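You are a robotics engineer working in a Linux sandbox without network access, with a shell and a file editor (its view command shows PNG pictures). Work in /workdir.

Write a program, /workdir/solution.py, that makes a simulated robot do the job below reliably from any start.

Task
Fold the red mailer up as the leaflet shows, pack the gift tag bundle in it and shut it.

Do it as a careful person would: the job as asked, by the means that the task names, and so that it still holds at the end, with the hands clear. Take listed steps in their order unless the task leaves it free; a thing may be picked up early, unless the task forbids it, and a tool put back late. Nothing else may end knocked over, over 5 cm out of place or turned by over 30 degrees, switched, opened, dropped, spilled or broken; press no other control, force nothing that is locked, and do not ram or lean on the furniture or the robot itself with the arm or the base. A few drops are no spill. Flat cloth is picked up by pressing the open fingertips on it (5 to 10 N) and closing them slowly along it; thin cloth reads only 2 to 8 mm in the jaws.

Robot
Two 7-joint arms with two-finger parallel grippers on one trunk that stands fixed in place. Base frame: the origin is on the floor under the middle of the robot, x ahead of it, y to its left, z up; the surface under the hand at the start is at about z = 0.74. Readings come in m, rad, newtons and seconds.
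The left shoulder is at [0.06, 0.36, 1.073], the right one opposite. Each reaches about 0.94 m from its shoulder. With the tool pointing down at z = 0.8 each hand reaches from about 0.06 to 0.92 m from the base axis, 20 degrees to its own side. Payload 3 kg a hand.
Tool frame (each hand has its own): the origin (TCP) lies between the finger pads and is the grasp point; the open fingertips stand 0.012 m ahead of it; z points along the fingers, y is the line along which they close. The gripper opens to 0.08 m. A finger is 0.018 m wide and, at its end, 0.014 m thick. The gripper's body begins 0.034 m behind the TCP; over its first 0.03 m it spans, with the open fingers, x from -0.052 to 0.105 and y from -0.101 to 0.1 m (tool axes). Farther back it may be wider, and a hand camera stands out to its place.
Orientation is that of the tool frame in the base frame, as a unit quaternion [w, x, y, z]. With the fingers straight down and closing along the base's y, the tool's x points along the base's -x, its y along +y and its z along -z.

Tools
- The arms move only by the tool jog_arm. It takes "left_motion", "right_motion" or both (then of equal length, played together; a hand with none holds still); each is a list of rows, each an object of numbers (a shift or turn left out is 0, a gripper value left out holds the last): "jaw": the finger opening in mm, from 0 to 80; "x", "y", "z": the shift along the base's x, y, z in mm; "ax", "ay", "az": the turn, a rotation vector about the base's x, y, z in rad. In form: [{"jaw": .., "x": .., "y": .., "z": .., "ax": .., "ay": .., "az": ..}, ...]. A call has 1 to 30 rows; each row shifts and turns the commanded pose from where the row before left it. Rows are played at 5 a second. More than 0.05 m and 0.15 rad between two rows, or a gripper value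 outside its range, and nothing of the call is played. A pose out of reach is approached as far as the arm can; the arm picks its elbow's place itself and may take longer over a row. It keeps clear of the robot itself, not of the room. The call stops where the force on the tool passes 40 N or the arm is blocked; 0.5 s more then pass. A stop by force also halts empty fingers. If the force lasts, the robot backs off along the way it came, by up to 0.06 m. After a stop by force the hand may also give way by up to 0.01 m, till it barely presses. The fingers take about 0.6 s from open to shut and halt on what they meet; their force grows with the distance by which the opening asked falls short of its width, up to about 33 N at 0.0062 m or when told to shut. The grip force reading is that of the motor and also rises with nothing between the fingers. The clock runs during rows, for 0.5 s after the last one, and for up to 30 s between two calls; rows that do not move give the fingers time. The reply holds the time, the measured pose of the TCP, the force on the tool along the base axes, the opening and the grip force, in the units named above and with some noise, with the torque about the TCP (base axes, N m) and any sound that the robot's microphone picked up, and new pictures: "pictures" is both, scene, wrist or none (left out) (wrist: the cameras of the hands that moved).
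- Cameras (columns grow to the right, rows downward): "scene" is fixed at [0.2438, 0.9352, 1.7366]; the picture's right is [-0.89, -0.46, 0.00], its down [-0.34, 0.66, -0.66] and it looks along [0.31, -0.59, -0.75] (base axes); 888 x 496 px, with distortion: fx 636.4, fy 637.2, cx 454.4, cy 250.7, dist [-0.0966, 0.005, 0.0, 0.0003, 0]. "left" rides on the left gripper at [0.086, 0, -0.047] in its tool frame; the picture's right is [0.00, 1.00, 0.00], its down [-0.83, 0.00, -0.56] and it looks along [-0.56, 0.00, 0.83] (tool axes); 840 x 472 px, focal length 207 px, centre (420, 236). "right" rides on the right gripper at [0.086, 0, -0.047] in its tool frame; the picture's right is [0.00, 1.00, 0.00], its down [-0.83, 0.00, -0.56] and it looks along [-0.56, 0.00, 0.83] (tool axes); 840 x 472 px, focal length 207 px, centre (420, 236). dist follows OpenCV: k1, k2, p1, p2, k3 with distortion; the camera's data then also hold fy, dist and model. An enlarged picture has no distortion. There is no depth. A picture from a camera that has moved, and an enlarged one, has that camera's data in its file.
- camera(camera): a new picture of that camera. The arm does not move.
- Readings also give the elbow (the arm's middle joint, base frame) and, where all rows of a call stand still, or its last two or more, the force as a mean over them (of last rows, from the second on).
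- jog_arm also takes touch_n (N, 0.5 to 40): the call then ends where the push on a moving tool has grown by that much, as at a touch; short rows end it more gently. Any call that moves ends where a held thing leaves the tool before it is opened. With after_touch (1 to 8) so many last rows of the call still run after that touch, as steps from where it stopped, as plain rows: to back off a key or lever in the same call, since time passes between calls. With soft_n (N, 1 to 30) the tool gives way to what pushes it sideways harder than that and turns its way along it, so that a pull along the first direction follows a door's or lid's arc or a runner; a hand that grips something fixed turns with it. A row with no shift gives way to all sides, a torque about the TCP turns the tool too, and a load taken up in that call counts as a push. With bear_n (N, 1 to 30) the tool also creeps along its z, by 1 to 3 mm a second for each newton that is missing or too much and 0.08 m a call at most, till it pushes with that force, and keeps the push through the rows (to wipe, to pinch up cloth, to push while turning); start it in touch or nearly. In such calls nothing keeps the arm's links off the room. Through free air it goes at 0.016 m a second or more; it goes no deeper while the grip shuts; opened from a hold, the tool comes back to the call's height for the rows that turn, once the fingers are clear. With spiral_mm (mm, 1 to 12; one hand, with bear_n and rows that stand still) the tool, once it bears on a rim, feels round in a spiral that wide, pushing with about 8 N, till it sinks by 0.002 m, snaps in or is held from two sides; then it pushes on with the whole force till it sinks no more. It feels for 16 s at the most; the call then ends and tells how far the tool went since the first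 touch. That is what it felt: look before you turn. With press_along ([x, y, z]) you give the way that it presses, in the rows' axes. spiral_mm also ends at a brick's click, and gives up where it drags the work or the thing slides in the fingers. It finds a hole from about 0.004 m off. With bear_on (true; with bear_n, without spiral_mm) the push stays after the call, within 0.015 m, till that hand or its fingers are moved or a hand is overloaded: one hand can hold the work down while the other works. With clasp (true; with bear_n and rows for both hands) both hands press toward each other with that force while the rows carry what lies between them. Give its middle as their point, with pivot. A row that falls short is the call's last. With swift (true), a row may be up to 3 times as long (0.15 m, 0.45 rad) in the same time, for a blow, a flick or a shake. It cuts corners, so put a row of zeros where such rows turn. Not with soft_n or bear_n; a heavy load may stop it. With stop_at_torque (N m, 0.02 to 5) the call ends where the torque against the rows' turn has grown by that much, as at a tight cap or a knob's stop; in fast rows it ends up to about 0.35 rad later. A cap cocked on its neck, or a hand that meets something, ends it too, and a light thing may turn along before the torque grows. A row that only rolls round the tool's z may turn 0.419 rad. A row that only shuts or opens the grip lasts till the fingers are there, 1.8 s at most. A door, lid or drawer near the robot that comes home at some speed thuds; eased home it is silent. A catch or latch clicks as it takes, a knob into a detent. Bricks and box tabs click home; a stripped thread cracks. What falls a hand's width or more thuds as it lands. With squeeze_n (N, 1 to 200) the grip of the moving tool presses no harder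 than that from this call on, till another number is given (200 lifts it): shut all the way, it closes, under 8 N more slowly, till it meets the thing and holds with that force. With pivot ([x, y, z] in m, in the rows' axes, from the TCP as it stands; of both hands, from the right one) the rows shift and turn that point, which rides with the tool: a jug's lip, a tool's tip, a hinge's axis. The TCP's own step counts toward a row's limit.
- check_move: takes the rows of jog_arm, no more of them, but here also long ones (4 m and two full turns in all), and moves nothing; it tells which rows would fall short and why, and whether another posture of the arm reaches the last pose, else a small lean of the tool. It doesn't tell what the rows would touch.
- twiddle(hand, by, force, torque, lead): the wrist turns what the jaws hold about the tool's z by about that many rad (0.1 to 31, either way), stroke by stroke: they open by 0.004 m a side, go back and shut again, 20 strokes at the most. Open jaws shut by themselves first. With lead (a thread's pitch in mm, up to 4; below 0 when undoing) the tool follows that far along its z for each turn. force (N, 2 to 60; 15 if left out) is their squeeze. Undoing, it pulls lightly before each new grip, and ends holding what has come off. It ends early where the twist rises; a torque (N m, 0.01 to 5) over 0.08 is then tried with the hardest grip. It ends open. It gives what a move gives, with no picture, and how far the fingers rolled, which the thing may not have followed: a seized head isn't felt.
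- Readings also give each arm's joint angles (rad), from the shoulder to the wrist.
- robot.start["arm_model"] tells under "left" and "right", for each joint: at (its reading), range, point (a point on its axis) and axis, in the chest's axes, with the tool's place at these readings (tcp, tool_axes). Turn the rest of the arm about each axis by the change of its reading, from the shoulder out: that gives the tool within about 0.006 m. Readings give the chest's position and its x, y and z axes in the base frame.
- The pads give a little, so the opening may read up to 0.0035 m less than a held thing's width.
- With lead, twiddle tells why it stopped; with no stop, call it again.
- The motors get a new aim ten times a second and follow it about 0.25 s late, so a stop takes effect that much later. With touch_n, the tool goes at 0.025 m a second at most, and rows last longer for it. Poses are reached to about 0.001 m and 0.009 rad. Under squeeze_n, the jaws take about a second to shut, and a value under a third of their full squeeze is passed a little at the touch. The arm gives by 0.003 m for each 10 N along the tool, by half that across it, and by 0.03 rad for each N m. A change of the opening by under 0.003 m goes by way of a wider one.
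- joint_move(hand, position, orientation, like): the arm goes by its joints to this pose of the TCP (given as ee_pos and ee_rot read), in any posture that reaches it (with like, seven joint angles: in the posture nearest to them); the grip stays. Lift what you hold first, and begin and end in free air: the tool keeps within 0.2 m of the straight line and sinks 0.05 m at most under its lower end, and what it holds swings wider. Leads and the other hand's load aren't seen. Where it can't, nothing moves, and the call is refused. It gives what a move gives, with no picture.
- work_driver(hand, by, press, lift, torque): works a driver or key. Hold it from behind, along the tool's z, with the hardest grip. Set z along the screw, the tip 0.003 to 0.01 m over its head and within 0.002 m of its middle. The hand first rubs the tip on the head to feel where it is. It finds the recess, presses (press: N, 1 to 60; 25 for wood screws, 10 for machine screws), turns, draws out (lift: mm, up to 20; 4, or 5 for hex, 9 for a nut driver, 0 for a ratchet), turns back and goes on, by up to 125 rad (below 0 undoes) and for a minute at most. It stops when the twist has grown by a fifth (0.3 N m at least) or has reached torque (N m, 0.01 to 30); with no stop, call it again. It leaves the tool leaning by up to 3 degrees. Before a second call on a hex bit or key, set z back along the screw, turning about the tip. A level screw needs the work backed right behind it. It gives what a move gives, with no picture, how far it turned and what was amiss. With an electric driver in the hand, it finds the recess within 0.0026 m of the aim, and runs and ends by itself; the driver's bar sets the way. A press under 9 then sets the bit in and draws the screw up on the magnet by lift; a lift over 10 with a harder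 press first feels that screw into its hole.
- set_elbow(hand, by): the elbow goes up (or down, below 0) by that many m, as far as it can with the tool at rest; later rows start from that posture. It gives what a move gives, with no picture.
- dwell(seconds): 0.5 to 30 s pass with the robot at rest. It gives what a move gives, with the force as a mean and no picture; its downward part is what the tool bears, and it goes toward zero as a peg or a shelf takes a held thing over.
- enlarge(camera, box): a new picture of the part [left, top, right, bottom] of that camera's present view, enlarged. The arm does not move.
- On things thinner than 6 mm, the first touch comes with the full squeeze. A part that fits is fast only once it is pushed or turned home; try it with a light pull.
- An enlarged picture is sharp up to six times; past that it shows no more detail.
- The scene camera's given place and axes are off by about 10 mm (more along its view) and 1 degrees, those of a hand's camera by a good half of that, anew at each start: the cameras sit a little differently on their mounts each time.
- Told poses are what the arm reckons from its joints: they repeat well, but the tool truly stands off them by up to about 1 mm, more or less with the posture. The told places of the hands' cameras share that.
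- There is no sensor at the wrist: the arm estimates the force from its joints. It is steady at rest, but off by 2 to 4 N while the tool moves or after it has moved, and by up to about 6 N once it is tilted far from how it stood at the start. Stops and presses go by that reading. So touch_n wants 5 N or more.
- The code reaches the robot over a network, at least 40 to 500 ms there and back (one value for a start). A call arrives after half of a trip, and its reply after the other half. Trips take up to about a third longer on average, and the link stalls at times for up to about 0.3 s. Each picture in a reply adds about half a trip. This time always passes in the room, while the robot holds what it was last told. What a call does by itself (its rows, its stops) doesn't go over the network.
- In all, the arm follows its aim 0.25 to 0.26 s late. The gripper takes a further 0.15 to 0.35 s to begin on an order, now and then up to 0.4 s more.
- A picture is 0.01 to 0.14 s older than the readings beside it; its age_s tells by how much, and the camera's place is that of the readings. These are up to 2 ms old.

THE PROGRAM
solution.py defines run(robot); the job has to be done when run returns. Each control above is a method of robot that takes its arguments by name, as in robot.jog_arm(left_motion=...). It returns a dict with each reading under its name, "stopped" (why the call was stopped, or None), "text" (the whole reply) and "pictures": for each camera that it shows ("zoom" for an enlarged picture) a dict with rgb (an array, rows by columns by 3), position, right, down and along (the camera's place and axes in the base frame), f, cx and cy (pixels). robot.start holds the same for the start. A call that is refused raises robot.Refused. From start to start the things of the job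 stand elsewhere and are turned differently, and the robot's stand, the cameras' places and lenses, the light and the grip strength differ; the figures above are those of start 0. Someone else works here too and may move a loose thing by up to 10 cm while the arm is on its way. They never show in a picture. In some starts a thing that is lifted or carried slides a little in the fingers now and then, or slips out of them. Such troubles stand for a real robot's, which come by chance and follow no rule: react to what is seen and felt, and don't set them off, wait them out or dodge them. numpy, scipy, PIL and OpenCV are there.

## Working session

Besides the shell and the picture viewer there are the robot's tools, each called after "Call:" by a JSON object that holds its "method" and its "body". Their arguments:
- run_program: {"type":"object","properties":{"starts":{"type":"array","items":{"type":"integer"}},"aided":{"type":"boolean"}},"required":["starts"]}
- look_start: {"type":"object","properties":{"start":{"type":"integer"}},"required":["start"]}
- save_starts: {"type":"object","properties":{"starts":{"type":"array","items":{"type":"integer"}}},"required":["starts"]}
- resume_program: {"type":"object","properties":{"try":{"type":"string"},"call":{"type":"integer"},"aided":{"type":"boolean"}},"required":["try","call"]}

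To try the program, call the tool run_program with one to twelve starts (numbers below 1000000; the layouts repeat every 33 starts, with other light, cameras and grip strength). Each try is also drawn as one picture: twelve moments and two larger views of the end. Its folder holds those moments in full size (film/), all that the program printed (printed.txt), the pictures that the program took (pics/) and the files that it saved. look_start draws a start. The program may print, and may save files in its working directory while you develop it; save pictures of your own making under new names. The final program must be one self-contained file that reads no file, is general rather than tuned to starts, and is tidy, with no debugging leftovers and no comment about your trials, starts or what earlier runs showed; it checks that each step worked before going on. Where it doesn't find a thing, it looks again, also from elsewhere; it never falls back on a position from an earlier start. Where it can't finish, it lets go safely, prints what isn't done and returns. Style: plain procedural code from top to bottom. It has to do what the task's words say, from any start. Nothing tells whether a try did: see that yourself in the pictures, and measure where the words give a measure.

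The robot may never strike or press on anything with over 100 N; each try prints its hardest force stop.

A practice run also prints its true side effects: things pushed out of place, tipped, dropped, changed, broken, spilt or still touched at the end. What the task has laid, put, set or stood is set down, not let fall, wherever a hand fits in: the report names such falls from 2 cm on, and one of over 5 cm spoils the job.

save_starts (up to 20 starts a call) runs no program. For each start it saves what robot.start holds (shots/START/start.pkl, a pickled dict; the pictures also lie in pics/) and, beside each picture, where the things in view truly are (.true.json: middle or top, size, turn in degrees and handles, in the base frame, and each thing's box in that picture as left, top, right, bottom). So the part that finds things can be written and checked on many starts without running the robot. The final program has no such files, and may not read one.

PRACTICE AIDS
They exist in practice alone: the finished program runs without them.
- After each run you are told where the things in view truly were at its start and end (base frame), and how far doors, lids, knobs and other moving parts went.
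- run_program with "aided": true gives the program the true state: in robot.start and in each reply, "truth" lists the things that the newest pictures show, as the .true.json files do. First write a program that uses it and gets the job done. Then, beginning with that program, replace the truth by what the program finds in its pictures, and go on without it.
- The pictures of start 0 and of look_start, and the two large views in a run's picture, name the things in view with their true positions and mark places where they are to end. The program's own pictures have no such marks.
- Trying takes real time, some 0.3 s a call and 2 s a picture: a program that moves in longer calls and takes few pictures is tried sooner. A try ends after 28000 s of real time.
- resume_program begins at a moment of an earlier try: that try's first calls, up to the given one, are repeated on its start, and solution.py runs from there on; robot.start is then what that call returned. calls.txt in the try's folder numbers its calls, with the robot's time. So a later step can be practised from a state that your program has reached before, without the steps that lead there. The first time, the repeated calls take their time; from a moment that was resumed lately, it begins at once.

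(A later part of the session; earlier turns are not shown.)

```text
truly, parts that move: red mailer left inner wall turns from 90 (shut) to 0 (open) degrees: 0 at the start, 0 to 105.7 on the way, 89.8 at the end; red mailer left wall top turns from 90 (shut) to 0 (open) degrees: 0 at the start, 0 to 98.5 on the way, 89.4 at the end; red mailer left outer wall turns from 90 (shut) to 0 (open) degrees: -0 at the start, -0 to 90.4 on the way, 89.5 at the end; red mailer left back ear turns from 90 (shut) to 0 (open) degrees: 0 at the start, -28.7 to 150.2 on the way, 89.5 at the end; red mailer left front ear turns from 90 (shut) to 0 (open) degrees: -0 at the start, -71.6 to 161.6 on the way, 89.5 at the end; red mailer left lid wing turns from 90 (shut) to 0 (open) degrees: 0 at the start, 0 to 172 on the way, 99.4 at the end; red mailer back wall turns from 90 (shut) to 0 (open) degrees: -0 at the start, -0.1 to 153.2 on the way, 90.6 at the end; red mailer right front ear turns from 90 (shut) to 0 (open) degrees: -0 at the start, -70.7 to 159.9 on the way, 89.5 at the end
The mailer is folded, packed and shut.

start 145: the program ran to its end; ended at 714 s after 333 calls; force stops 0; side effects: none; picture: runs/080_start145/film.png
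truly, at the start (base frame, m): red mailer middle [0.554, 0.076, 0.741], turned -118.0 degrees; gift tag bundle middle [0.743, -0.147, 0.751], turned 67.0 degrees; red mailer inside top [0.557, 0.074, 0.742], turned -118.0 degrees; red mailer left front ear middle [0.536, 0.206, 0.741], turned to -0.0 degrees (shut 90.0, open 0.0); red mailer left outer wall middle [0.606, 0.174, 0.741], turned to -0.0 degrees (shut 90.0, open 0.0); red mailer left wall top middle [0.619, 0.198, 0.741], turned to 0.0 degrees (shut 90.0, open 0.0); red mailer front wall middle [0.485, 0.113, 0.741], turned to 0.0 degrees (shut 90.0, open 0.0); red mailer left inner wall middle [0.631, 0.222, 0.741], turned to 0.0 degrees (shut 90.0, open 0.0); red mailer left back ear middle [0.672, 0.134, 0.741], turned to 0.0 degrees (shut 90.0, open 0.0); red mailer right lid wing middle [0.648, -0.083, 0.741], turned to 0.0 degrees (shut 90.0, open 0.0); red mailer back wall middle [0.623, 0.039, 0.741], turned to -0.0 degrees (shut 90.0, open 0.0); red mailer right back ear middle [0.571, -0.054, 0.741], turned to 0.0 degrees (shut 90.0, open 0.0); red mailer right front ear middle [0.436, 0.018, 0.741], turned to -0.0 degrees (shut 90.0, open 0.0); red mailer right inner wall middle [0.476, -0.07, 0.741], turned to 0.0 degrees (shut 90.0, open 0.0); red mailer right wall top middle [0.489, -0.046, 0.741], turned to 0.0 degrees (shut 90.0, open 0.0); red mailer right outer wall middle [0.501, -0.022, 0.741], turned to -0.0 degrees (shut 90.0, open 0.0)
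truly, at the end (base frame, m): red mailer middle [0.513, 0.014, 0.741], turned -1.0 degrees; gift tag bundle middle [0.512, 0.017, 0.753], turned 91.0 degrees; red mailer inside top [0.513, 0.018, 0.742], turned -1.0 degrees; brush tree middle [0.647, 0.725, 0.78], turned -90.0 degrees; brush tree middle [0.562, 0.735, 0.78], turned -90.0 degrees; lamp post middle [0.467, 0.755, 0.778], turned -90.0 degrees; reindeer hind leg middle [0.552, -0.589, 0.754], turned -90.0 degrees; red mailer front wall middle [0.513, -0.039, 0.766], turned to 89.5 degrees (shut 90.0, open 0.0); red mailer right front ear middle [0.597, -0.017, 0.765], turned to 89.5 degrees (shut 90.0, open 0.0); red mailer tuck flap middle [0.513, -0.037, 0.765], turned to 88.1 degrees (shut 90.0, open 0.0); red mailer right wall top middle [0.597, 0.014, 0.791], turned to 88.1 degrees (shut 90.0, open 0.0); reindeer foreleg middle [0.552, -0.647, 0.754], turned -90.0 degrees; red mailer right lid wing middle [0.588, 0.013, 0.771], turned to 98.6 degrees (shut 90.0, open 0.0); red mailer right outer wall middle [0.599, 0.014, 0.766], turned to 89.5 degrees (shut 90.0, open 0.0); red mailer right inner wall middle [0.594, 0.014, 0.767], turned to 91.0 degrees (shut 90.0, open 0.0); red mailer lid middle [0.513, 0.015, 0.789], turned to 91.4 degrees (shut 90.0, open 0.0)
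truly, parts that move: red mailer left front ear turns from 90 (shut) to 0 (open) degrees: -0 at the start, -63 to 161.2 on the way, 89.5 at the end; red mailer left outer wall turns from 90 (shut) to 0 (open) degrees: -0 at the start, -0 to 90.5 on the way, 89.5 at the end; red mailer left wall top turns from 90 (shut) to 0 (open) degrees: 0 at the start, 0 to 88.5 on the way, 86.8 at the end; red mailer front wall turns from 90 (shut) to 0 (open) degrees: 0 at the start, 0 to 158.8 on the way, 89.5 at the end; red mailer left inner wall turns from 90 (shut) to 0 (open) degrees: 0 at the start, 0 to 115.9 on the way, 92.4 at the end; red mailer left back ear turns from 90 (shut) to 0 (open) degrees: 0 at the start, -30.4 to 149.4 on the way, 89.5 at the end; red mailer right lid wing turns from 90 (shut) to 0 (open) degrees: 0 at the start, 0 to 172 on the way, 98.6 at the end; red mailer back wall turns from 90 (shut) to 0 (open) degrees: -0 at the start, -0 to 153.7 on the way, 90.9 at the end
The mailer is folded, packed and shut.

start 146: the program ran to its end; ended at 744 s after 301 calls; force stops 1, the hardest at 40 N; side effects: none; picture: runs/080_start146/film.png
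truly, at the start (base frame, m): red mailer middle [0.534, 0.185, 0.741], turned -87.0 degrees; gift tag bundle middle [0.668, -0.098, 0.751], turned -52.0 degrees; red mailer inside top [0.538, 0.185, 0.742], turned -87.0 degrees; red mailer left inner wall middle [0.526, 0.35, 0.741], turned to 0.0 degrees (shut 90.0, open 0.0); red mailer left wall top middle [0.527, 0.323, 0.741], turned to 0.0 degrees (shut 90.0, open 0.0); red mailer left outer wall middle [0.529, 0.296, 0.741], turned to -0.0 degrees (shut 90.0, open 0.0); red mailer left back ear middle [0.606, 0.295, 0.741], turned to 0.0 degrees (shut 90.0, open 0.0); reindeer hind leg middle [0.602, -0.604, 0.754], turned -90.0 degrees; reindeer foreleg middle [0.602, -0.547, 0.754], turned -90.0 degrees; red mailer left front ear middle [0.452, 0.287, 0.741], turned to -0.0 degrees (shut 90.0, open 0.0); ribbed rest middle [0.602, -0.575, 0.746], turned 0.0 degrees; reindeer foreleg middle [0.602, -0.661, 0.754], turned -90.0 degrees; reindeer hind leg middle [0.602, -0.49, 0.754], turned -90.0 degrees; red mailer left lid wing middle [0.687, 0.289, 0.741], turned to 0.0 degrees (shut 90.0, open 0.0); red mailer back wall middle [0.613, 0.189, 0.741], turned to -0.0 degrees (shut 90.0, open 0.0); red mailer front wall middle [0.456, 0.181, 0.741], turned to 0.0 degrees (shut 90.0, open 0.0)
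truly, at the end (base frame, m): red mailer middle [0.562, 0.012, 0.741], turned 0.0 degrees; gift tag bundle middle [0.563, 0.014, 0.753], turned 91.0 degrees; red mailer inside top [0.562, 0.016, 0.742], turned 0.0 degrees; reindeer hind leg middle [0.602, -0.49, 0.754], turned -90.0 degrees; reindeer foreleg middle [0.602, -0.547, 0.754], turned -90.0 degrees; ribbed rest middle [0.602, -0.575, 0.746], turned 0.0 degrees; reindeer hind leg middle [0.602, -0.604, 0.754], turned -90.0 degrees; red mailer front wall middle [0.562, -0.042, 0.766], turned to 89.1 degrees (shut 90.0, open 0.0); red mailer tuck flap middle [0.562, -0.04, 0.765], turned to 88.5 degrees (shut 90.0, open 0.0); red mailer right front ear middle [0.646, -0.018, 0.765], turned to 89.5 degrees (shut 90.0, open 0.0); brush tree middle [0.612, 0.835, 0.78], turned -90.0 degrees; brush tree middle [0.697, 0.825, 0.78], turned -90.0 degrees; red mailer right wall top middle [0.646, 0.012, 0.791], turned to 88.0 degrees (shut 90.0, open 0.0); red mailer lid middle [0.562, 0.012, 0.789], turned to 91.0 degrees (shut 90.0, open 0.0); red mailer right lid wing middle [0.636, 0.011, 0.771], turned to 100.2 degrees (shut 90.0, open 0.0); reindeer foreleg middle [0.602, -0.661, 0.754], turned -90.0 degrees
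truly, parts that move: red mailer left inner wall turns from 90 (shut) to 0 (open) degrees: 0 at the start, 0 to 104.2 on the way, 91 at the end; red mailer left wall top turns from 90 (shut) to 0 (open) degrees: 0 at the start, 0 to 102.3 on the way, 88.2 at the end; red mailer left outer wall turns from 90 (shut) to 0 (open) degrees: -0 at the start, -0 to 90.5 on the way, 89.5 at the end; red mailer left back ear turns from 90 (shut) to 0 (open) degrees: 0 at the start, -31.2 to 150.9 on the way, 89.5 at the end; red mailer left front ear turns from 90 (shut) to 0 (open) degrees: -0 at the start, -68.7 to 157.8 on the way, 89.5 at the end; red mailer left lid wing turns from 90 (shut) to 0 (open) degrees: 0 at the start, 0 to 172 on the way, 102.5 at the end; red mailer back wall turns from 90 (shut) to 0 (open) degrees: -0 at the start, -0 to 153.8 on the way, 91.3 at the end; red mailer front wall turns from 90 (shut) to 0 (open) degrees: 0 at the start, -0.6 to 160.4 on the way, 89.1 at the end
The mailer is folded, packed and shut.

start 147: the program ran to its end; ended at 720 s after 312 calls; force stops 0; side effects: none; picture: runs/080_start147/film.png
truly, at the start (base frame, m): red mailer middle [0.595, 0.052, 0.741], turned -17.0 degrees; gift tag bundle middle [0.664, -0.204, 0.751], turned 82.0 degrees; red mailer inside top [0.596, 0.056, 0.742], turned -17.0 degrees; red mailer left back ear middle [0.515, 0.156, 0.741], turned to 0.0 degrees (shut 90.0, open 0.0); red mailer left outer wall middle [0.489, 0.084, 0.741], turned to -0.0 degrees (shut 90.0, open 0.0); red mailer left wall top middle [0.463, 0.092, 0.741], turned to 0.0 degrees (shut 90.0, open 0.0); red mailer left lid wing middle [0.549, 0.231, 0.741], turned to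 0.0 degrees (shut 90.0, open 0.0); red mailer left inner wall middle [0.437, 0.1, 0.741], turned to 0.0 degrees (shut 90.0, open 0.0); red mailer back wall middle [0.618, 0.127, 0.741], turned to -0.0 degrees (shut 90.0, open 0.0); red mailer lid middle [0.64, 0.201, 0.741], turned to -0.0 degrees (shut 90.0, open 0.0); red mailer left front ear middle [0.471, 0.009, 0.741], turned to -0.0 degrees (shut 90.0, open 0.0); red mailer front wall middle [0.572, -0.023, 0.741], turned to 0.0 degrees (shut 90.0, open 0.0); red mailer tuck flap middle [0.662, 0.272, 0.741], turned to -0.0 degrees (shut 90.0, open 0.0); red mailer right back ear middle [0.719, 0.094, 0.741], turned to 0.0 degrees (shut 90.0, open 0.0); red mailer right lid wing middle [0.733, 0.175, 0.741], turned to 0.0 degrees (shut 90.0, open 0.0); red mailer right outer wall middle [0.701, 0.02, 0.741], turned to -0.0 degrees (shut 90.0, open 0.0)
truly, at the end (base frame, m): red mailer middle [0.561, 0.014, 0.741], turned 0.0 degrees; gift tag bundle middle [0.561, 0.017, 0.753], turned 90.0 degrees; red mailer inside top [0.561, 0.018, 0.742], turned 0.0 degrees; brush tree middle [0.612, 0.735, 0.78], turned -90.0 degrees; brush tree middle [0.697, 0.725, 0.78], turned -90.0 degrees; lamp post middle [0.517, 0.755, 0.778], turned -90.0 degrees; reindeer hind leg middle [0.602, -0.59, 0.754], turned -90.0 degrees; red mailer front wall middle [0.561, -0.04, 0.766], turned to 89.3 degrees (shut 90.0, open 0.0); red mailer tuck flap middle [0.562, -0.038, 0.765], turned to 88.2 degrees (shut 90.0, open 0.0); red mailer right front ear middle [0.645, -0.016, 0.765], turned to 89.5 degrees (shut 90.0, open 0.0); red mailer right wall top middle [0.645, 0.014, 0.791], turned to 87.6 degrees (shut 90.0, open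 0.0); red mailer lid middle [0.561, 0.014, 0.789], turned to 91.2 degrees (shut 90.0, open 0.0); red mailer right lid wing middle [0.636, 0.013, 0.771], turned to 99.5 degrees (shut 90.0, open 0.0); red mailer right inner wall middle [0.642, 0.014, 0.767], turned to 91.7 degrees (shut 90.0, open 0.0); red mailer right outer wall middle [0.647, 0.014, 0.766], turned to 89.5 degrees (shut 90.0, open 0.0); little snowman middle [0.497, 0.845, 0.77], turned -90.0 degrees
truly, parts that move: red mailer left back ear turns from 90 (shut) to 0 (open) degrees: 0 at the start, -33.4 to 150.1 on the way, 89.5 at the end; red mailer left outer wall turns from 90 (shut) to 0 (open) degrees: -0 at the start, -0 to 90.4 on the way, 89.5 at the end; red mailer left wall top turns from 90 (shut) to 0 (open) degrees: 0 at the start, 0 to 97.8 on the way, 88.4 at the end; red mailer left lid wing turns from 90 (shut) to 0 (open) degrees: 0 at the start, 0 to 172 on the way, 100.9 at the end; red mailer left inner wall turns from 90 (shut) to 0 (open) degrees: 0 at the start, 0 to 103.2 on the way, 90.7 at the end; red mailer back wall turns from 90 (shut) to 0 (open) degrees: -0 at the start, -0.1 to 154.4 on the way, 91 at the end; red mailer lid turns from 90 (shut) to 0 (open) degrees: -0 at the start, -42 to 91.2 on the way, 91.2 at the end; red mailer left front ear turns from 90 (shut) to 0 (open) degrees: -0 at the start, -60.9 to 159 on the way, 89.5 at the end
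The mailer is folded, packed and shut.

start 148: the program ran to its end; ended at 795 s after 342 calls; force stops 2, the hardest at 40 N; side effects: none; picture: runs/080_start148/film.png
truly, at the start (base frame, m): red mailer middle [0.598, 0.052, 0.741], turned -79.0 degrees; gift tag bundle middle [0.737, -0.147, 0.751], turned 112.0 degrees; red mailer inside top [0.602, 0.052, 0.742], turned -79.0 degrees; red mailer left front ear middle [0.502, 0.142, 0.741], turned to -0.0 degrees (shut 90.0, open 0.0); red mailer left inner wall middle [0.567, 0.214, 0.741], turned to 0.0 degrees (shut 90.0, open 0.0); red mailer left wall top middle [0.572, 0.187, 0.741], turned to 0.0 degrees (shut 90.0, open 0.0); red mailer left outer wall middle [0.577, 0.161, 0.741], turned to -0.0 degrees (shut 90.0, open 0.0); red mailer front wall middle [0.521, 0.037, 0.741], turned to -0.0 degrees (shut 90.0, open 0.0); red mailer left back ear middle [0.653, 0.171, 0.741], turned to 0.0 degrees (shut 90.0, open 0.0); red mailer right inner wall middle [0.63, -0.11, 0.741], turned to 0.0 degrees (shut 90.0, open 0.0); red mailer right wall top middle [0.624, -0.084, 0.741], turned to 0.0 degrees (shut 90.0, open 0.0); red mailer right front ear middle [0.543, -0.068, 0.741], turned to -0.0 degrees (shut 90.0, open 0.0); red mailer right outer wall middle [0.619, -0.057, 0.741], turned to -0.0 degrees (shut 90.0, open 0.0); red mailer back wall middle [0.675, 0.067, 0.741], turned to -0.0 degrees (shut 90.0, open 0.0); red mailer left lid wing middle [0.735, 0.176, 0.741], turned to 0.0 degrees (shut 90.0, open 0.0); red mailer right back ear middle [0.694, -0.038, 0.741], turned to 0.0 degrees (shut 90.0, open 0.0)
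truly, at the end (base frame, m): red mailer middle [0.686, 0.136, 0.741], turned -21.0 degrees; gift tag bundle middle [0.681, 0.126, 0.753], turned -113.0 degrees; red mailer inside top [0.687, 0.14, 0.742], turned -21.0 degrees; reindeer hind leg middle [0.702, -0.54, 0.754], turned -90.0 degrees; lamp post middle [0.617, 0.805, 0.778], turned -90.0 degrees; brush tree middle [0.712, 0.785, 0.78], turned -90.0 degrees; reindeer foreleg middle [0.702, -0.597, 0.754], turned -90.0 degrees; brush tree middle [0.797, 0.775, 0.78], turned -90.0 degrees; ribbed rest middle [0.702, -0.625, 0.746], turned 0.0 degrees; red mailer left back ear middle [0.619, 0.194, 0.764], turned to 89.5 degrees (shut 90.0, open 0.0); red mailer left lid wing middle [0.615, 0.16, 0.806], turned to 100.1 degrees (shut 90.0, open 0.0); red mailer left wall top middle [0.608, 0.167, 0.791], turned to 87.7 degrees (shut 90.0, open 0.0); reindeer hind leg middle [0.702, -0.654, 0.754], turned -90.0 degrees; red mailer back wall middle [0.705, 0.185, 0.766], turned to 91.5 degrees (shut 90.0, open 0.0); red mailer lid middle [0.689, 0.144, 0.82], turned to 54.8 degrees (shut 90.0, open 0.0); red mailer left outer wall middle [0.606, 0.167, 0.766], turned to 89.5 degrees (shut 90.0, open 0.0)
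truly, parts that move: red mailer left front ear turns from 90 (shut) to 0 (open) degrees: -0 at the start, -54.5 to 158.7 on the way, 89.5 at the end; red mailer left inner wall turns from 90 (shut) to 0 (open) degrees: 0 at the start, 0 to 114.2 on the way, 91.4 at the end; red mailer left wall top turns from 90 (shut) to 0 (open) degrees: 0 at the start, 0 to 89.5 on the way, 87.7 at the end; red mailer left outer wall turns from 90 (shut) to 0 (open) degrees: -0 at the start, -0 to 90.5 on the way, 89.5 at the end; red mailer front wall turns from 90 (shut) to 0 (open) degrees: -0 at the start, -0.9 to 156.3 on the way, 91.5 at the end; red mailer left back ear turns from 90 (shut) to 0 (open) degrees: 0 at the start, -21.2 to 149.2 on the way, 89.5 at the end; red mailer right inner wall turns from 90 (shut) to 0 (open) degrees: 0 at the start, 0 to 108.5 on the way, 90 at the end; red mailer right wall top turns from 90 (shut) to 0 (open) degrees: 0 at the start, 0 to 96.2 on the way, 89.2 at the end
Not done: shutting (the mailer could not be shifted).

start 149: the program ran to its end; ended at 699 s after 323 calls; force stops 1, the hardest at 40 N; side effects: none; picture: runs/080_start149/film.png
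truly, at the start (base frame, m): red mailer middle [0.654, 0.069, 0.741], turned -44.0 degrees; gift tag bundle middle [0.831, -0.132, 0.751], turned -99.0 degrees; red mailer inside top [0.657, 0.072, 0.742], turned -44.0 degrees; red mailer left inner wall middle [0.535, 0.183, 0.741], turned to 0.0 degrees (shut 90.0, open 0.0); red mailer left wall top middle [0.554, 0.165, 0.741], turned to 0.0 degrees (shut 90.0, open 0.0); red mailer left outer wall middle [0.574, 0.146, 0.741], turned to -0.0 degrees (shut 90.0, open 0.0); red mailer left front ear middle [0.524, 0.087, 0.741], turned to -0.0 degrees (shut 90.0, open 0.0); red mailer left back ear middle [0.631, 0.198, 0.741], turned to 0.0 degrees (shut 90.0, open 0.0); red mailer left lid wing middle [0.695, 0.249, 0.741], turned to 0.0 degrees (shut 90.0, open 0.0); red mailer front wall middle [0.6, 0.012, 0.741], turned to 0.0 degrees (shut 90.0, open 0.0); red mailer back wall middle [0.709, 0.125, 0.741], turned to -0.0 degrees (shut 90.0, open 0.0); red mailer right front ear middle [0.677, -0.061, 0.741], turned to -0.0 degrees (shut 90.0, open 0.0); red mailer lid middle [0.762, 0.181, 0.741], turned to -0.0 degrees (shut 90.0, open 0.0); red mailer tuck flap middle [0.814, 0.234, 0.741], turned to -0.0 degrees (shut 90.0, open 0.0); red mailer right outer wall middle [0.734, -0.008, 0.741], turned to -0.0 degrees (shut 90.0, open 0.0); red mailer right wall top middle [0.754, -0.027, 0.741], turned to 0.0 degrees (shut 90.0, open 0.0)
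truly, at the end (base frame, m): red mailer middle [0.614, 0.01, 0.741], turned 0.0 degrees; gift tag bundle middle [0.615, 0.01, 0.753], turned -92.0 degrees; red mailer inside top [0.614, 0.014, 0.742], turned 0.0 degrees; reindeer hind leg middle [0.652, -0.54, 0.754], turned -90.0 degrees; brush tree middle [0.662, 0.785, 0.78], turned -90.0 degrees; reindeer foreleg middle [0.652, -0.597, 0.754], turned -90.0 degrees; red mailer front wall middle [0.613, -0.044, 0.766], turned to 89.3 degrees (shut 90.0, open 0.0); lamp post middle [0.567, 0.805, 0.778], turned -90.0 degrees; red mailer tuck flap middle [0.613, -0.042, 0.765], turned to 88.4 degrees (shut 90.0, open 0.0); brush tree middle [0.747, 0.775, 0.78], turned -90.0 degrees; ribbed rest middle [0.652, -0.625, 0.746], turned 0.0 degrees; red mailer right front ear middle [0.697, -0.021, 0.765], turned to 89.5 degrees (shut 90.0, open 0.0); red mailer left front ear middle [0.53, -0.02, 0.765], turned to 89.5 degrees (shut 90.0, open 0.0); red mailer lid middle [0.614, 0.01, 0.789], turned to 91.1 degrees (shut 90.0, open 0.0); reindeer hind leg middle [0.652, -0.654, 0.754], turned -90.0 degrees; red mailer right wall top middle [0.697, 0.01, 0.791], turned to 87.7 degrees (shut 90.0, open 0.0)
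truly, parts that move: red mailer left inner wall turns from 90 (shut) to 0 (open) degrees: 0 at the start, 0 to 109.4 on the way, 91.6 at the end; red mailer left wall top turns from 90 (shut) to 0 (open) degrees: 0 at the start, -0.2 to 89.2 on the way, 87.6 at the end; red mailer left outer wall turns from 90 (shut) to 0 (open) degrees: -0 at the start, -0 to 90.5 on the way, 89.5 at the end; red mailer left front ear turns from 90 (shut) to 0 (open) degrees: -0 at the start, -70.1 to 162 on the way, 89.5 at the end; red mailer left back ear turns from 90 (shut) to 0 (open) degrees: 0 at the start, -27.5 to 148.7 on the way, 89.5 at the end; red mailer left lid wing turns from 90 (shut) to 0 (open) degrees: 0 at the start, 0 to 172 on the way, 98.9 at the end; red mailer front wall turns from 90 (shut) to 0 (open) degrees: 0 at the start, -0.4 to 160.7 on the way, 89.3 at the end; red mailer back wall turns from 90 (shut) to 0 (open) degrees: -0 at the start, -0 to 152.8 on the way, 91.1 at the end
The mailer is folded, packed and shut.

start 150: the program ran to its end; ended at 776 s after 329 calls; force stops 0; side effects: none; picture: runs/080_start150/film.png
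truly, at the start (base frame, m): red mailer middle [0.67, 0.179, 0.741], turned -34.0 degrees; gift tag bundle middle [0.847, -0.064, 0.751], turned -34.0 degrees; red mailer inside top [0.672, 0.183, 0.742], turned -34.0 degrees; red mailer left inner wall middle [0.533, 0.272, 0.741], turned to 0.0 degrees (shut 90.0, open 0.0); red mailer left wall top middle [0.556, 0.257, 0.741], turned to 0.0 degrees (shut 90.0, open 0.0); red mailer left outer wall middle [0.578, 0.242, 0.741], turned to -0.0 degrees (shut 90.0, open 0.0); red mailer left back ear middle [0.625, 0.303, 0.741], turned to 0.0 degrees (shut 90.0, open 0.0); red mailer left front ear middle [0.538, 0.176, 0.741], turned to -0.0 degrees (shut 90.0, open 0.0); red mailer left lid wing middle [0.68, 0.364, 0.741], turned to 0.0 degrees (shut 90.0, open 0.0); red mailer back wall middle [0.714, 0.244, 0.741], turned to -0.0 degrees (shut 90.0, open 0.0); red mailer front wall middle [0.626, 0.115, 0.741], turned to 0.0 degrees (shut 90.0, open 0.0); red mailer lid middle [0.758, 0.308, 0.741], turned to -0.0 degrees (shut 90.0, open 0.0); red mailer tuck flap middle [0.8, 0.369, 0.741], turned to -0.0 degrees (shut 90.0, open 0.0); red mailer right front ear middle [0.715, 0.056, 0.741], turned to -0.0 degrees (shut 90.0, open 0.0); red mailer right back ear middle [0.801, 0.183, 0.741], turned to 0.0 degrees (shut 90.0, open 0.0); red mailer right outer wall middle [0.762, 0.117, 0.741], turned to -0.0 degrees (shut 90.0, open 0.0)
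truly, at the end (base frame, m): red mailer middle [0.662, 0.01, 0.741], turned 0.0 degrees; gift tag bundle middle [0.661, 0.011, 0.753], turned 89.0 degrees; red mailer inside top [0.662, 0.014, 0.742], turned 0.0 degrees; reindeer hind leg middle [0.702, -0.49, 0.754], turned -90.0 degrees; reindeer foreleg middle [0.702, -0.547, 0.754], turned -90.0 degrees; ribbed rest middle [0.702, -0.575, 0.746], turned 0.0 degrees; red mailer front wall middle [0.662, -0.044, 0.766], turned to 90.4 degrees (shut 90.0, open 0.0); red mailer tuck flap middle [0.662, -0.042, 0.765], turned to 87.2 degrees (shut 90.0, open 0.0); reindeer hind leg middle [0.702, -0.604, 0.754], turned -90.0 degrees; red mailer left front ear middle [0.578, -0.02, 0.764], turned to 89.5 degrees (shut 90.0, open 0.0); red mailer lid middle [0.662, 0.011, 0.789], turned to 92.2 degrees (shut 90.0, open 0.0); red mailer left wall top middle [0.578, 0.01, 0.791], turned to 88.9 degrees (shut 90.0, open 0.0); red mailer right front ear middle [0.746, -0.021, 0.764], turned to 89.5 degrees (shut 90.0, open 0.0); brush tree middle [0.712, 0.835, 0.78], turned -90.0 degrees; lamp post middle [0.617, 0.855, 0.778], turned -90.0 degrees; red mailer left lid wing middle [0.588, 0.009, 0.771], turned to 99.9 degrees (shut 90.0, open 0.0)
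truly, parts that move: red mailer left inner wall turns from 90 (shut) to 0 (open) degrees: 0 at the start, 0 to 107.8 on the way, 90.3 at the end; red mailer left wall top turns from 90 (shut) to 0 (open) degrees: 0 at the start, 0 to 95.1 on the way, 88.9 at the end; red mailer left outer wall turns from 90 (shut) to 0 (open) degrees: -0 at the start, -0 to 90.5 on the way, 89.5 at the end; red mailer left back ear turns from 90 (shut) to 0 (open) degrees: 0 at the start, -28.1 to 150.1 on the way, 89.5 at the end; red mailer left front ear turns from 90 (shut) to 0 (open) degrees: -0 at the start, -71.6 to 160.2 on the way, 89.5 at the end; red mailer left lid wing turns from 90 (shut) to 0 (open) degrees: 0 at the start, 0 to 172 on the way, 99.9 at the end; red mailer back wall turns from 90 (shut) to 0 (open) degrees: -0 at the start, -0.1 to 153 on the way, 90.1 at the end; red mailer front wall turns from 90 (shut) to 0 (open) degrees: 0 at the start, 0 to 161.2 on the way, 90.4 at the end
The mailer is folded, packed and shut.

start 151: the program ran to its end; ended at 792 s after 359 calls; force stops 0; side effects: none; picture: runs/080_start151/film.png
truly, at the start (base frame, m): red mailer middle [0.594, 0.008, 0.741], turned -14.0 degrees; gift tag bundle middle [0.626, -0.174, 0.751], turned -8.0 degrees; red mailer inside top [0.595, 0.012, 0.742], turned -14.0 degrees; red mailer left lid wing middle [0.541, 0.185, 0.741], turned to 0.0 degrees (shut 90.0, open 0.0); red mailer left back ear middle [0.51, 0.109, 0.741], turned to 0.0 degrees (shut 90.0, open 0.0); red mailer lid middle [0.633, 0.159, 0.741], turned to -0.0 degrees (shut 90.0, open 0.0); red mailer back wall middle [0.614, 0.084, 0.741], turned to -0.0 degrees (shut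 90.0, open 0.0); red mailer left outer wall middle [0.487, 0.035, 0.741], turned to -0.0 degrees (shut 90.0, open 0.0); red mailer left wall top middle [0.46, 0.042, 0.741], turned to 0.0 degrees (shut 90.0, open 0.0); red mailer left inner wall middle [0.434, 0.049, 0.741], turned to 0.0 degrees (shut 90.0, open 0.0); red mailer tuck flap middle [0.652, 0.231, 0.741], turned to -0.0 degrees (shut 90.0, open 0.0); red mailer right front ear middle [0.678, -0.093, 0.741], turned to -0.0 degrees (shut 90.0, open 0.0); red mailer front wall middle [0.575, -0.068, 0.741], turned to 0.0 degrees (shut 90.0, open 0.0); red mailer left front ear middle [0.472, -0.04, 0.741], turned to -0.0 degrees (shut 90.0, open 0.0); red mailer right lid wing middle [0.726, 0.137, 0.741], turned to 0.0 degrees (shut 90.0, open 0.0); red mailer right back ear middle [0.717, 0.056, 0.741], turned to 0.0 degrees (shut 90.0, open 0.0)
truly, at the end (base frame, m): red mailer middle [0.557, 0.014, 0.741], turned 2.0 degrees; gift tag bundle middle [0.56, 0.013, 0.753], turned 88.0 degrees; red mailer inside top [0.557, 0.018, 0.742], turned 2.0 degrees; brush tree middle [0.612, 0.685, 0.78], turned -90.0 degrees; brush tree middle [0.697, 0.675, 0.78], turned -90.0 degrees; lamp post middle [0.517, 0.705, 0.778], turned -90.0 degrees; red mailer front wall middle [0.559, -0.04, 0.766], turned to 89.3 degrees (shut 90.0, open 0.0); red mailer tuck flap middle [0.559, -0.038, 0.765], turned to 88.4 degrees (shut 90.0, open 0.0); little snowman middle [0.497, 0.795, 0.77], turned -90.0 degrees; red mailer right front ear middle [0.642, -0.014, 0.765], turned to 89.5 degrees (shut 90.0, open 0.0); reindeer hind leg middle [0.602, -0.639, 0.754], turned -90.0 degrees; red mailer right wall top middle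 [0.641, 0.016, 0.791], turned to 87.3 degrees (shut 90.0, open 0.0); red mailer lid middle [0.557, 0.014, 0.789], turned to 91.1 degrees (shut 90.0, open 0.0); red mailer right lid wing middle [0.632, 0.015, 0.771], turned to 99.9 degrees (shut 90.0, open 0.0); red mailer right inner wall middle [0.638, 0.016, 0.767], turned to 91.8 degrees (shut 90.0, open 0.0); red mailer right outer wall middle [0.643, 0.016, 0.766], turned to 89.5 degrees (shut 90.0, open 0.0)
truly, parts that move: red mailer left lid wing turns from 90 (shut) to 0 (open) degrees: 0 at the start, 0 to 172 on the way, 99.8 at the end; red mailer left back ear turns from 90 (shut) to 0 (open) degrees: 0 at the start, -32.1 to 147.6 on the way, 89.5 at the end; red mailer lid turns from 90 (shut) to 0 (open) degrees: -0 at the start, -43.1 to 91.1 on the way, 91.1 at the end; red mailer back wall turns from 90 (shut) to 0 (open) degrees: -0 at the start, -0.3 to 154.1 on the way, 91.2 at the end; red mailer left outer wall turns from 90 (shut) to 0 (open) degrees: -0 at the start, -0 to 90.5 on the way, 89.5 at the end; red mailer left wall top turns from 90 (shut) to 0 (open) degrees: 0 at the start, 0 to 88.2 on the way, 87.7 at the end; red mailer left inner wall turns from 90 (shut) to 0 (open) degrees: 0 at the start, 0 to 108.8 on the way, 91.4 at the end; red mailer tuck flap turns from 90 (shut) to 0 (open) degrees: -0 at the start, -0.1 to 115.5 on the way, 88.4 at the end
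The mailer is folded, packed and shut.

start 152: the program ran to its end; ended at 816 s after 315 calls; force stops 0; side effects: none; picture: runs/080_start152/film.png
truly, at the start (base frame, m): red mailer middle [0.618, -0.087, 0.741], turned -16.0 degrees; gift tag bundle middle [0.629, -0.283, 0.751], turned -47.0 degrees; red mailer inside top [0.619, -0.083, 0.742], turned -16.0 degrees; red mailer tuck flap middle [0.683, 0.134, 0.741], turned to -0.0 degrees (shut 90.0, open 0.0); red mailer left lid wing middle [0.57, 0.092, 0.741], turned to 0.0 degrees (shut 90.0, open 0.0); red mailer lid middle [0.662, 0.063, 0.741], turned to -0.0 degrees (shut 90.0, open 0.0); red mailer left back ear middle [0.537, 0.017, 0.741], turned to 0.0 degrees (shut 90.0, open 0.0); red mailer back wall middle [0.64, -0.011, 0.741], turned to -0.0 degrees (shut 90.0, open 0.0); red mailer right lid wing middle [0.754, 0.038, 0.741], turned to 0.0 degrees (shut 90.0, open 0.0); red mailer left outer wall middle [0.511, -0.055, 0.741], turned to -0.0 degrees (shut 90.0, open 0.0); red mailer left wall top middle [0.485, -0.048, 0.741], turned to 0.0 degrees (shut 90.0, open 0.0); red mailer right back ear middle [0.742, -0.043, 0.741], turned to 0.0 degrees (shut 90.0, open 0.0); red mailer left inner wall middle [0.459, -0.04, 0.741], turned to 0.0 degrees (shut 90.0, open 0.0); reindeer hind leg middle [0.602, -0.589, 0.754], turned -90.0 degrees; red mailer front wall middle [0.596, -0.162, 0.741], turned to 0.0 degrees (shut 90.0, open 0.0); red mailer left front ear middle [0.494, -0.13, 0.741], turned to -0.0 degrees (shut 90.0, open 0.0)
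truly, at the end (base frame, m): red mailer middle [0.564, 0.013, 0.741], turned -1.0 degrees; gift tag bundle middle [0.565, 0.011, 0.753], turned 88.0 degrees; red mailer inside top [0.564, 0.017, 0.742], turned -1.0 degrees; brush tree middle [0.612, 0.735, 0.78], turned -90.0 degrees; brush tree middle [0.697, 0.725, 0.78], turned -90.0 degrees; lamp post middle [0.517, 0.755, 0.778], turned -90.0 degrees; reindeer hind leg middle [0.602, -0.589, 0.754], turned -90.0 degrees; red mailer front wall middle [0.563, -0.041, 0.766], turned to 89.6 degrees (shut 90.0, open 0.0); red mailer tuck flap middle [0.564, -0.039, 0.765], turned to 88.1 degrees (shut 90.0, open 0.0); red mailer right front ear middle [0.647, -0.019, 0.765], turned to 89.5 degrees (shut 90.0, open 0.0); reindeer foreleg middle [0.602, -0.647, 0.754], turned -90.0 degrees; red mailer right wall top middle [0.648, 0.012, 0.791], turned to 87.8 degrees (shut 90.0, open 0.0); red mailer lid middle [0.564, 0.013, 0.789], turned to 91.4 degrees (shut 90.0, open 0.0); red mailer right lid wing middle [0.638, 0.011, 0.771], turned to 100.8 degrees (shut 90.0, open 0.0); red mailer right inner wall middle [0.645, 0.012, 0.767], turned to 91.4 degrees (shut 90.0, open 0.0); red mailer right outer wall middle [0.65, 0.012, 0.766], turned to 89.5 degrees (shut 90.0, open 0.0)
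truly, parts that move: red mailer tuck flap turns from 90 (shut) to 0 (open) degrees: -0 at the start, -0.4 to 115.4 on the way, 88.1 at the end; red mailer left lid wing turns from 90 (shut) to 0 (open) degrees: 0 at the start, 0 to 172 on the way, 100.8 at the end; red mailer lid turns from 90 (shut) to 0 (open) degrees: -0 at the start, -40.4 to 91.4 on the way, 91.4 at the end; red mailer left back ear turns from 90 (shut) to 0 (open) degrees: 0 at the start, -30 to 153.6 on the way, 89.5 at the end; red mailer back wall turns from 90 (shut) to 0 (open) degrees: -0 at the start, -0.1 to 153.6 on the way, 90.9 at the end; red mailer right lid wing turns from 90 (shut) to 0 (open) degrees: 0 at the start, -1.2 to 172 on the way, 100.8 at the end; red mailer left outer wall turns from 90 (shut) to 0 (open) degrees: -0 at the start, -0 to 90.4 on the way, 89.5 at the end; red mailer left wall top turns from 90 (shut) to 0 (open) degrees: 0 at the start, 0 to 101.4 on the way, 89 at the end
The mailer is folded, packed and shut.

start 153: the program ran to its end; ended at 802 s after 340 calls; force stops 1, the hardest at 40 N; side effects: none; picture: runs/080_start153/film.png
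truly, at the start (base frame, m): red mailer middle [0.689, 0.185, 0.741], turned -30.0 degrees; gift tag bundle middle [0.765, -0.018, 0.751], turned 25.0 degrees; red mailer inside top [0.691, 0.188, 0.742], turned -30.0 degrees; red mailer left inner wall middle [0.545, 0.266, 0.741], turned to 0.0 degrees (shut 90.0, open 0.0); red mailer left wall top middle [0.569, 0.253, 0.741], turned to 0.0 degrees (shut 90.0, open 0.0); red mailer front wall middle [0.65, 0.117, 0.741], turned to 0.0 degrees (shut 90.0, open 0.0); red mailer right front ear middle [0.743, 0.065, 0.741], turned to -0.0 degrees (shut 90.0, open 0.0); red mailer left outer wall middle [0.592, 0.24, 0.741], turned to -0.0 degrees (shut 90.0, open 0.0); red mailer left front ear middle [0.558, 0.171, 0.741], turned to -0.0 degrees (shut 90.0, open 0.0); red mailer left back ear middle [0.634, 0.304, 0.741], turned to 0.0 degrees (shut 90.0, open 0.0); reindeer hind leg middle [0.652, -0.439, 0.754], turned -90.0 degrees; red mailer left lid wing middle [0.684, 0.369, 0.741], turned to 0.0 degrees (shut 90.0, open 0.0); red mailer right outer wall middle [0.785, 0.13, 0.741], turned to -0.0 degrees (shut 90.0, open 0.0); red mailer right wall top middle [0.809, 0.116, 0.741], turned to 0.0 degrees (shut 90.0, open 0.0); red mailer right inner wall middle [0.832, 0.103, 0.741], turned to 0.0 degrees (shut 90.0, open 0.0); red mailer back wall middle [0.728, 0.253, 0.741], turned to -0.0 degrees (shut 90.0, open 0.0)
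truly, at the end (base frame, m): red mailer middle [0.613, 0.014, 0.741], turned 1.0 degrees; gift tag bundle middle [0.616, 0.017, 0.753], turned 90.0 degrees; red mailer inside top [0.613, 0.018, 0.742], turned 1.0 degrees; reindeer hind leg middle [0.652, -0.439, 0.754], turned -90.0 degrees; reindeer foreleg middle [0.652, -0.497, 0.754], turned -90.0 degrees; ribbed rest middle [0.652, -0.525, 0.746], turned 0.0 degrees; reindeer hind leg middle [0.652, -0.553, 0.754], turned -90.0 degrees; red mailer front wall middle [0.613, -0.04, 0.766], turned to 89.5 degrees (shut 90.0, open 0.0); reindeer foreleg middle [0.652, -0.611, 0.754], turned -90.0 degrees; red mailer tuck flap middle [0.614, -0.038, 0.765], turned to 88.2 degrees (shut 90.0, open 0.0); red mailer right front ear middle [0.697, -0.016, 0.765], turned to 89.5 degrees (shut 90.0, open 0.0); red mailer left front ear middle [0.53, -0.018, 0.765], turned to 89.5 degrees (shut 90.0, open 0.0); red mailer lid middle [0.613, 0.014, 0.789], turned to 91.3 degrees (shut 90.0, open 0.0); red mailer right wall top middle [0.697, 0.014, 0.791], turned to 87.3 degrees (shut 90.0, open 0.0); red mailer left wall top middle [0.529, 0.013, 0.791], turned to 87.8 degrees (shut 90.0, open 0.0); red mailer right lid wing middle [0.687, 0.013, 0.771], turned to 99.9 degrees (shut 90.0, open 0.0)
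truly, parts that move: red mailer left inner wall turns from 90 (shut) to 0 (open) degrees: 0 at the start, 0 to 109.4 on the way, 91.4 at the end; red mailer left wall top turns from 90 (shut) to 0 (open) degrees: 0 at the start, -0.1 to 88.5 on the way, 87.8 at the end; red mailer front wall turns from 90 (shut) to 0 (open) degrees: 0 at the start, 0 to 161.3 on the way, 89.5 at the end; red mailer right front ear turns from 90 (shut) to 0 (open) degrees: -0 at the start, -70 to 158.3 on the way, 89.5 at the end; red mailer left outer wall turns from 90 (shut) to 0 (open) degrees: -0 at the start, -0 to 90.5 on the way, 89.5 at the end; red mailer left front ear turns from 90 (shut) to 0 (open) degrees: -0 at the start, -71.8 to 163.8 on the way, 89.5 at the end; red mailer left back ear turns from 90 (shut) to 0 (open) degrees: 0 at the start, -26.6 to 148.3 on the way, 89.5 at the end; red mailer left lid wing turns from 90 (shut) to 0 (open) degrees: 0 at the start, 0 to 172 on the way, 100.9 at the end
The mailer is folded, packed and shut.
```

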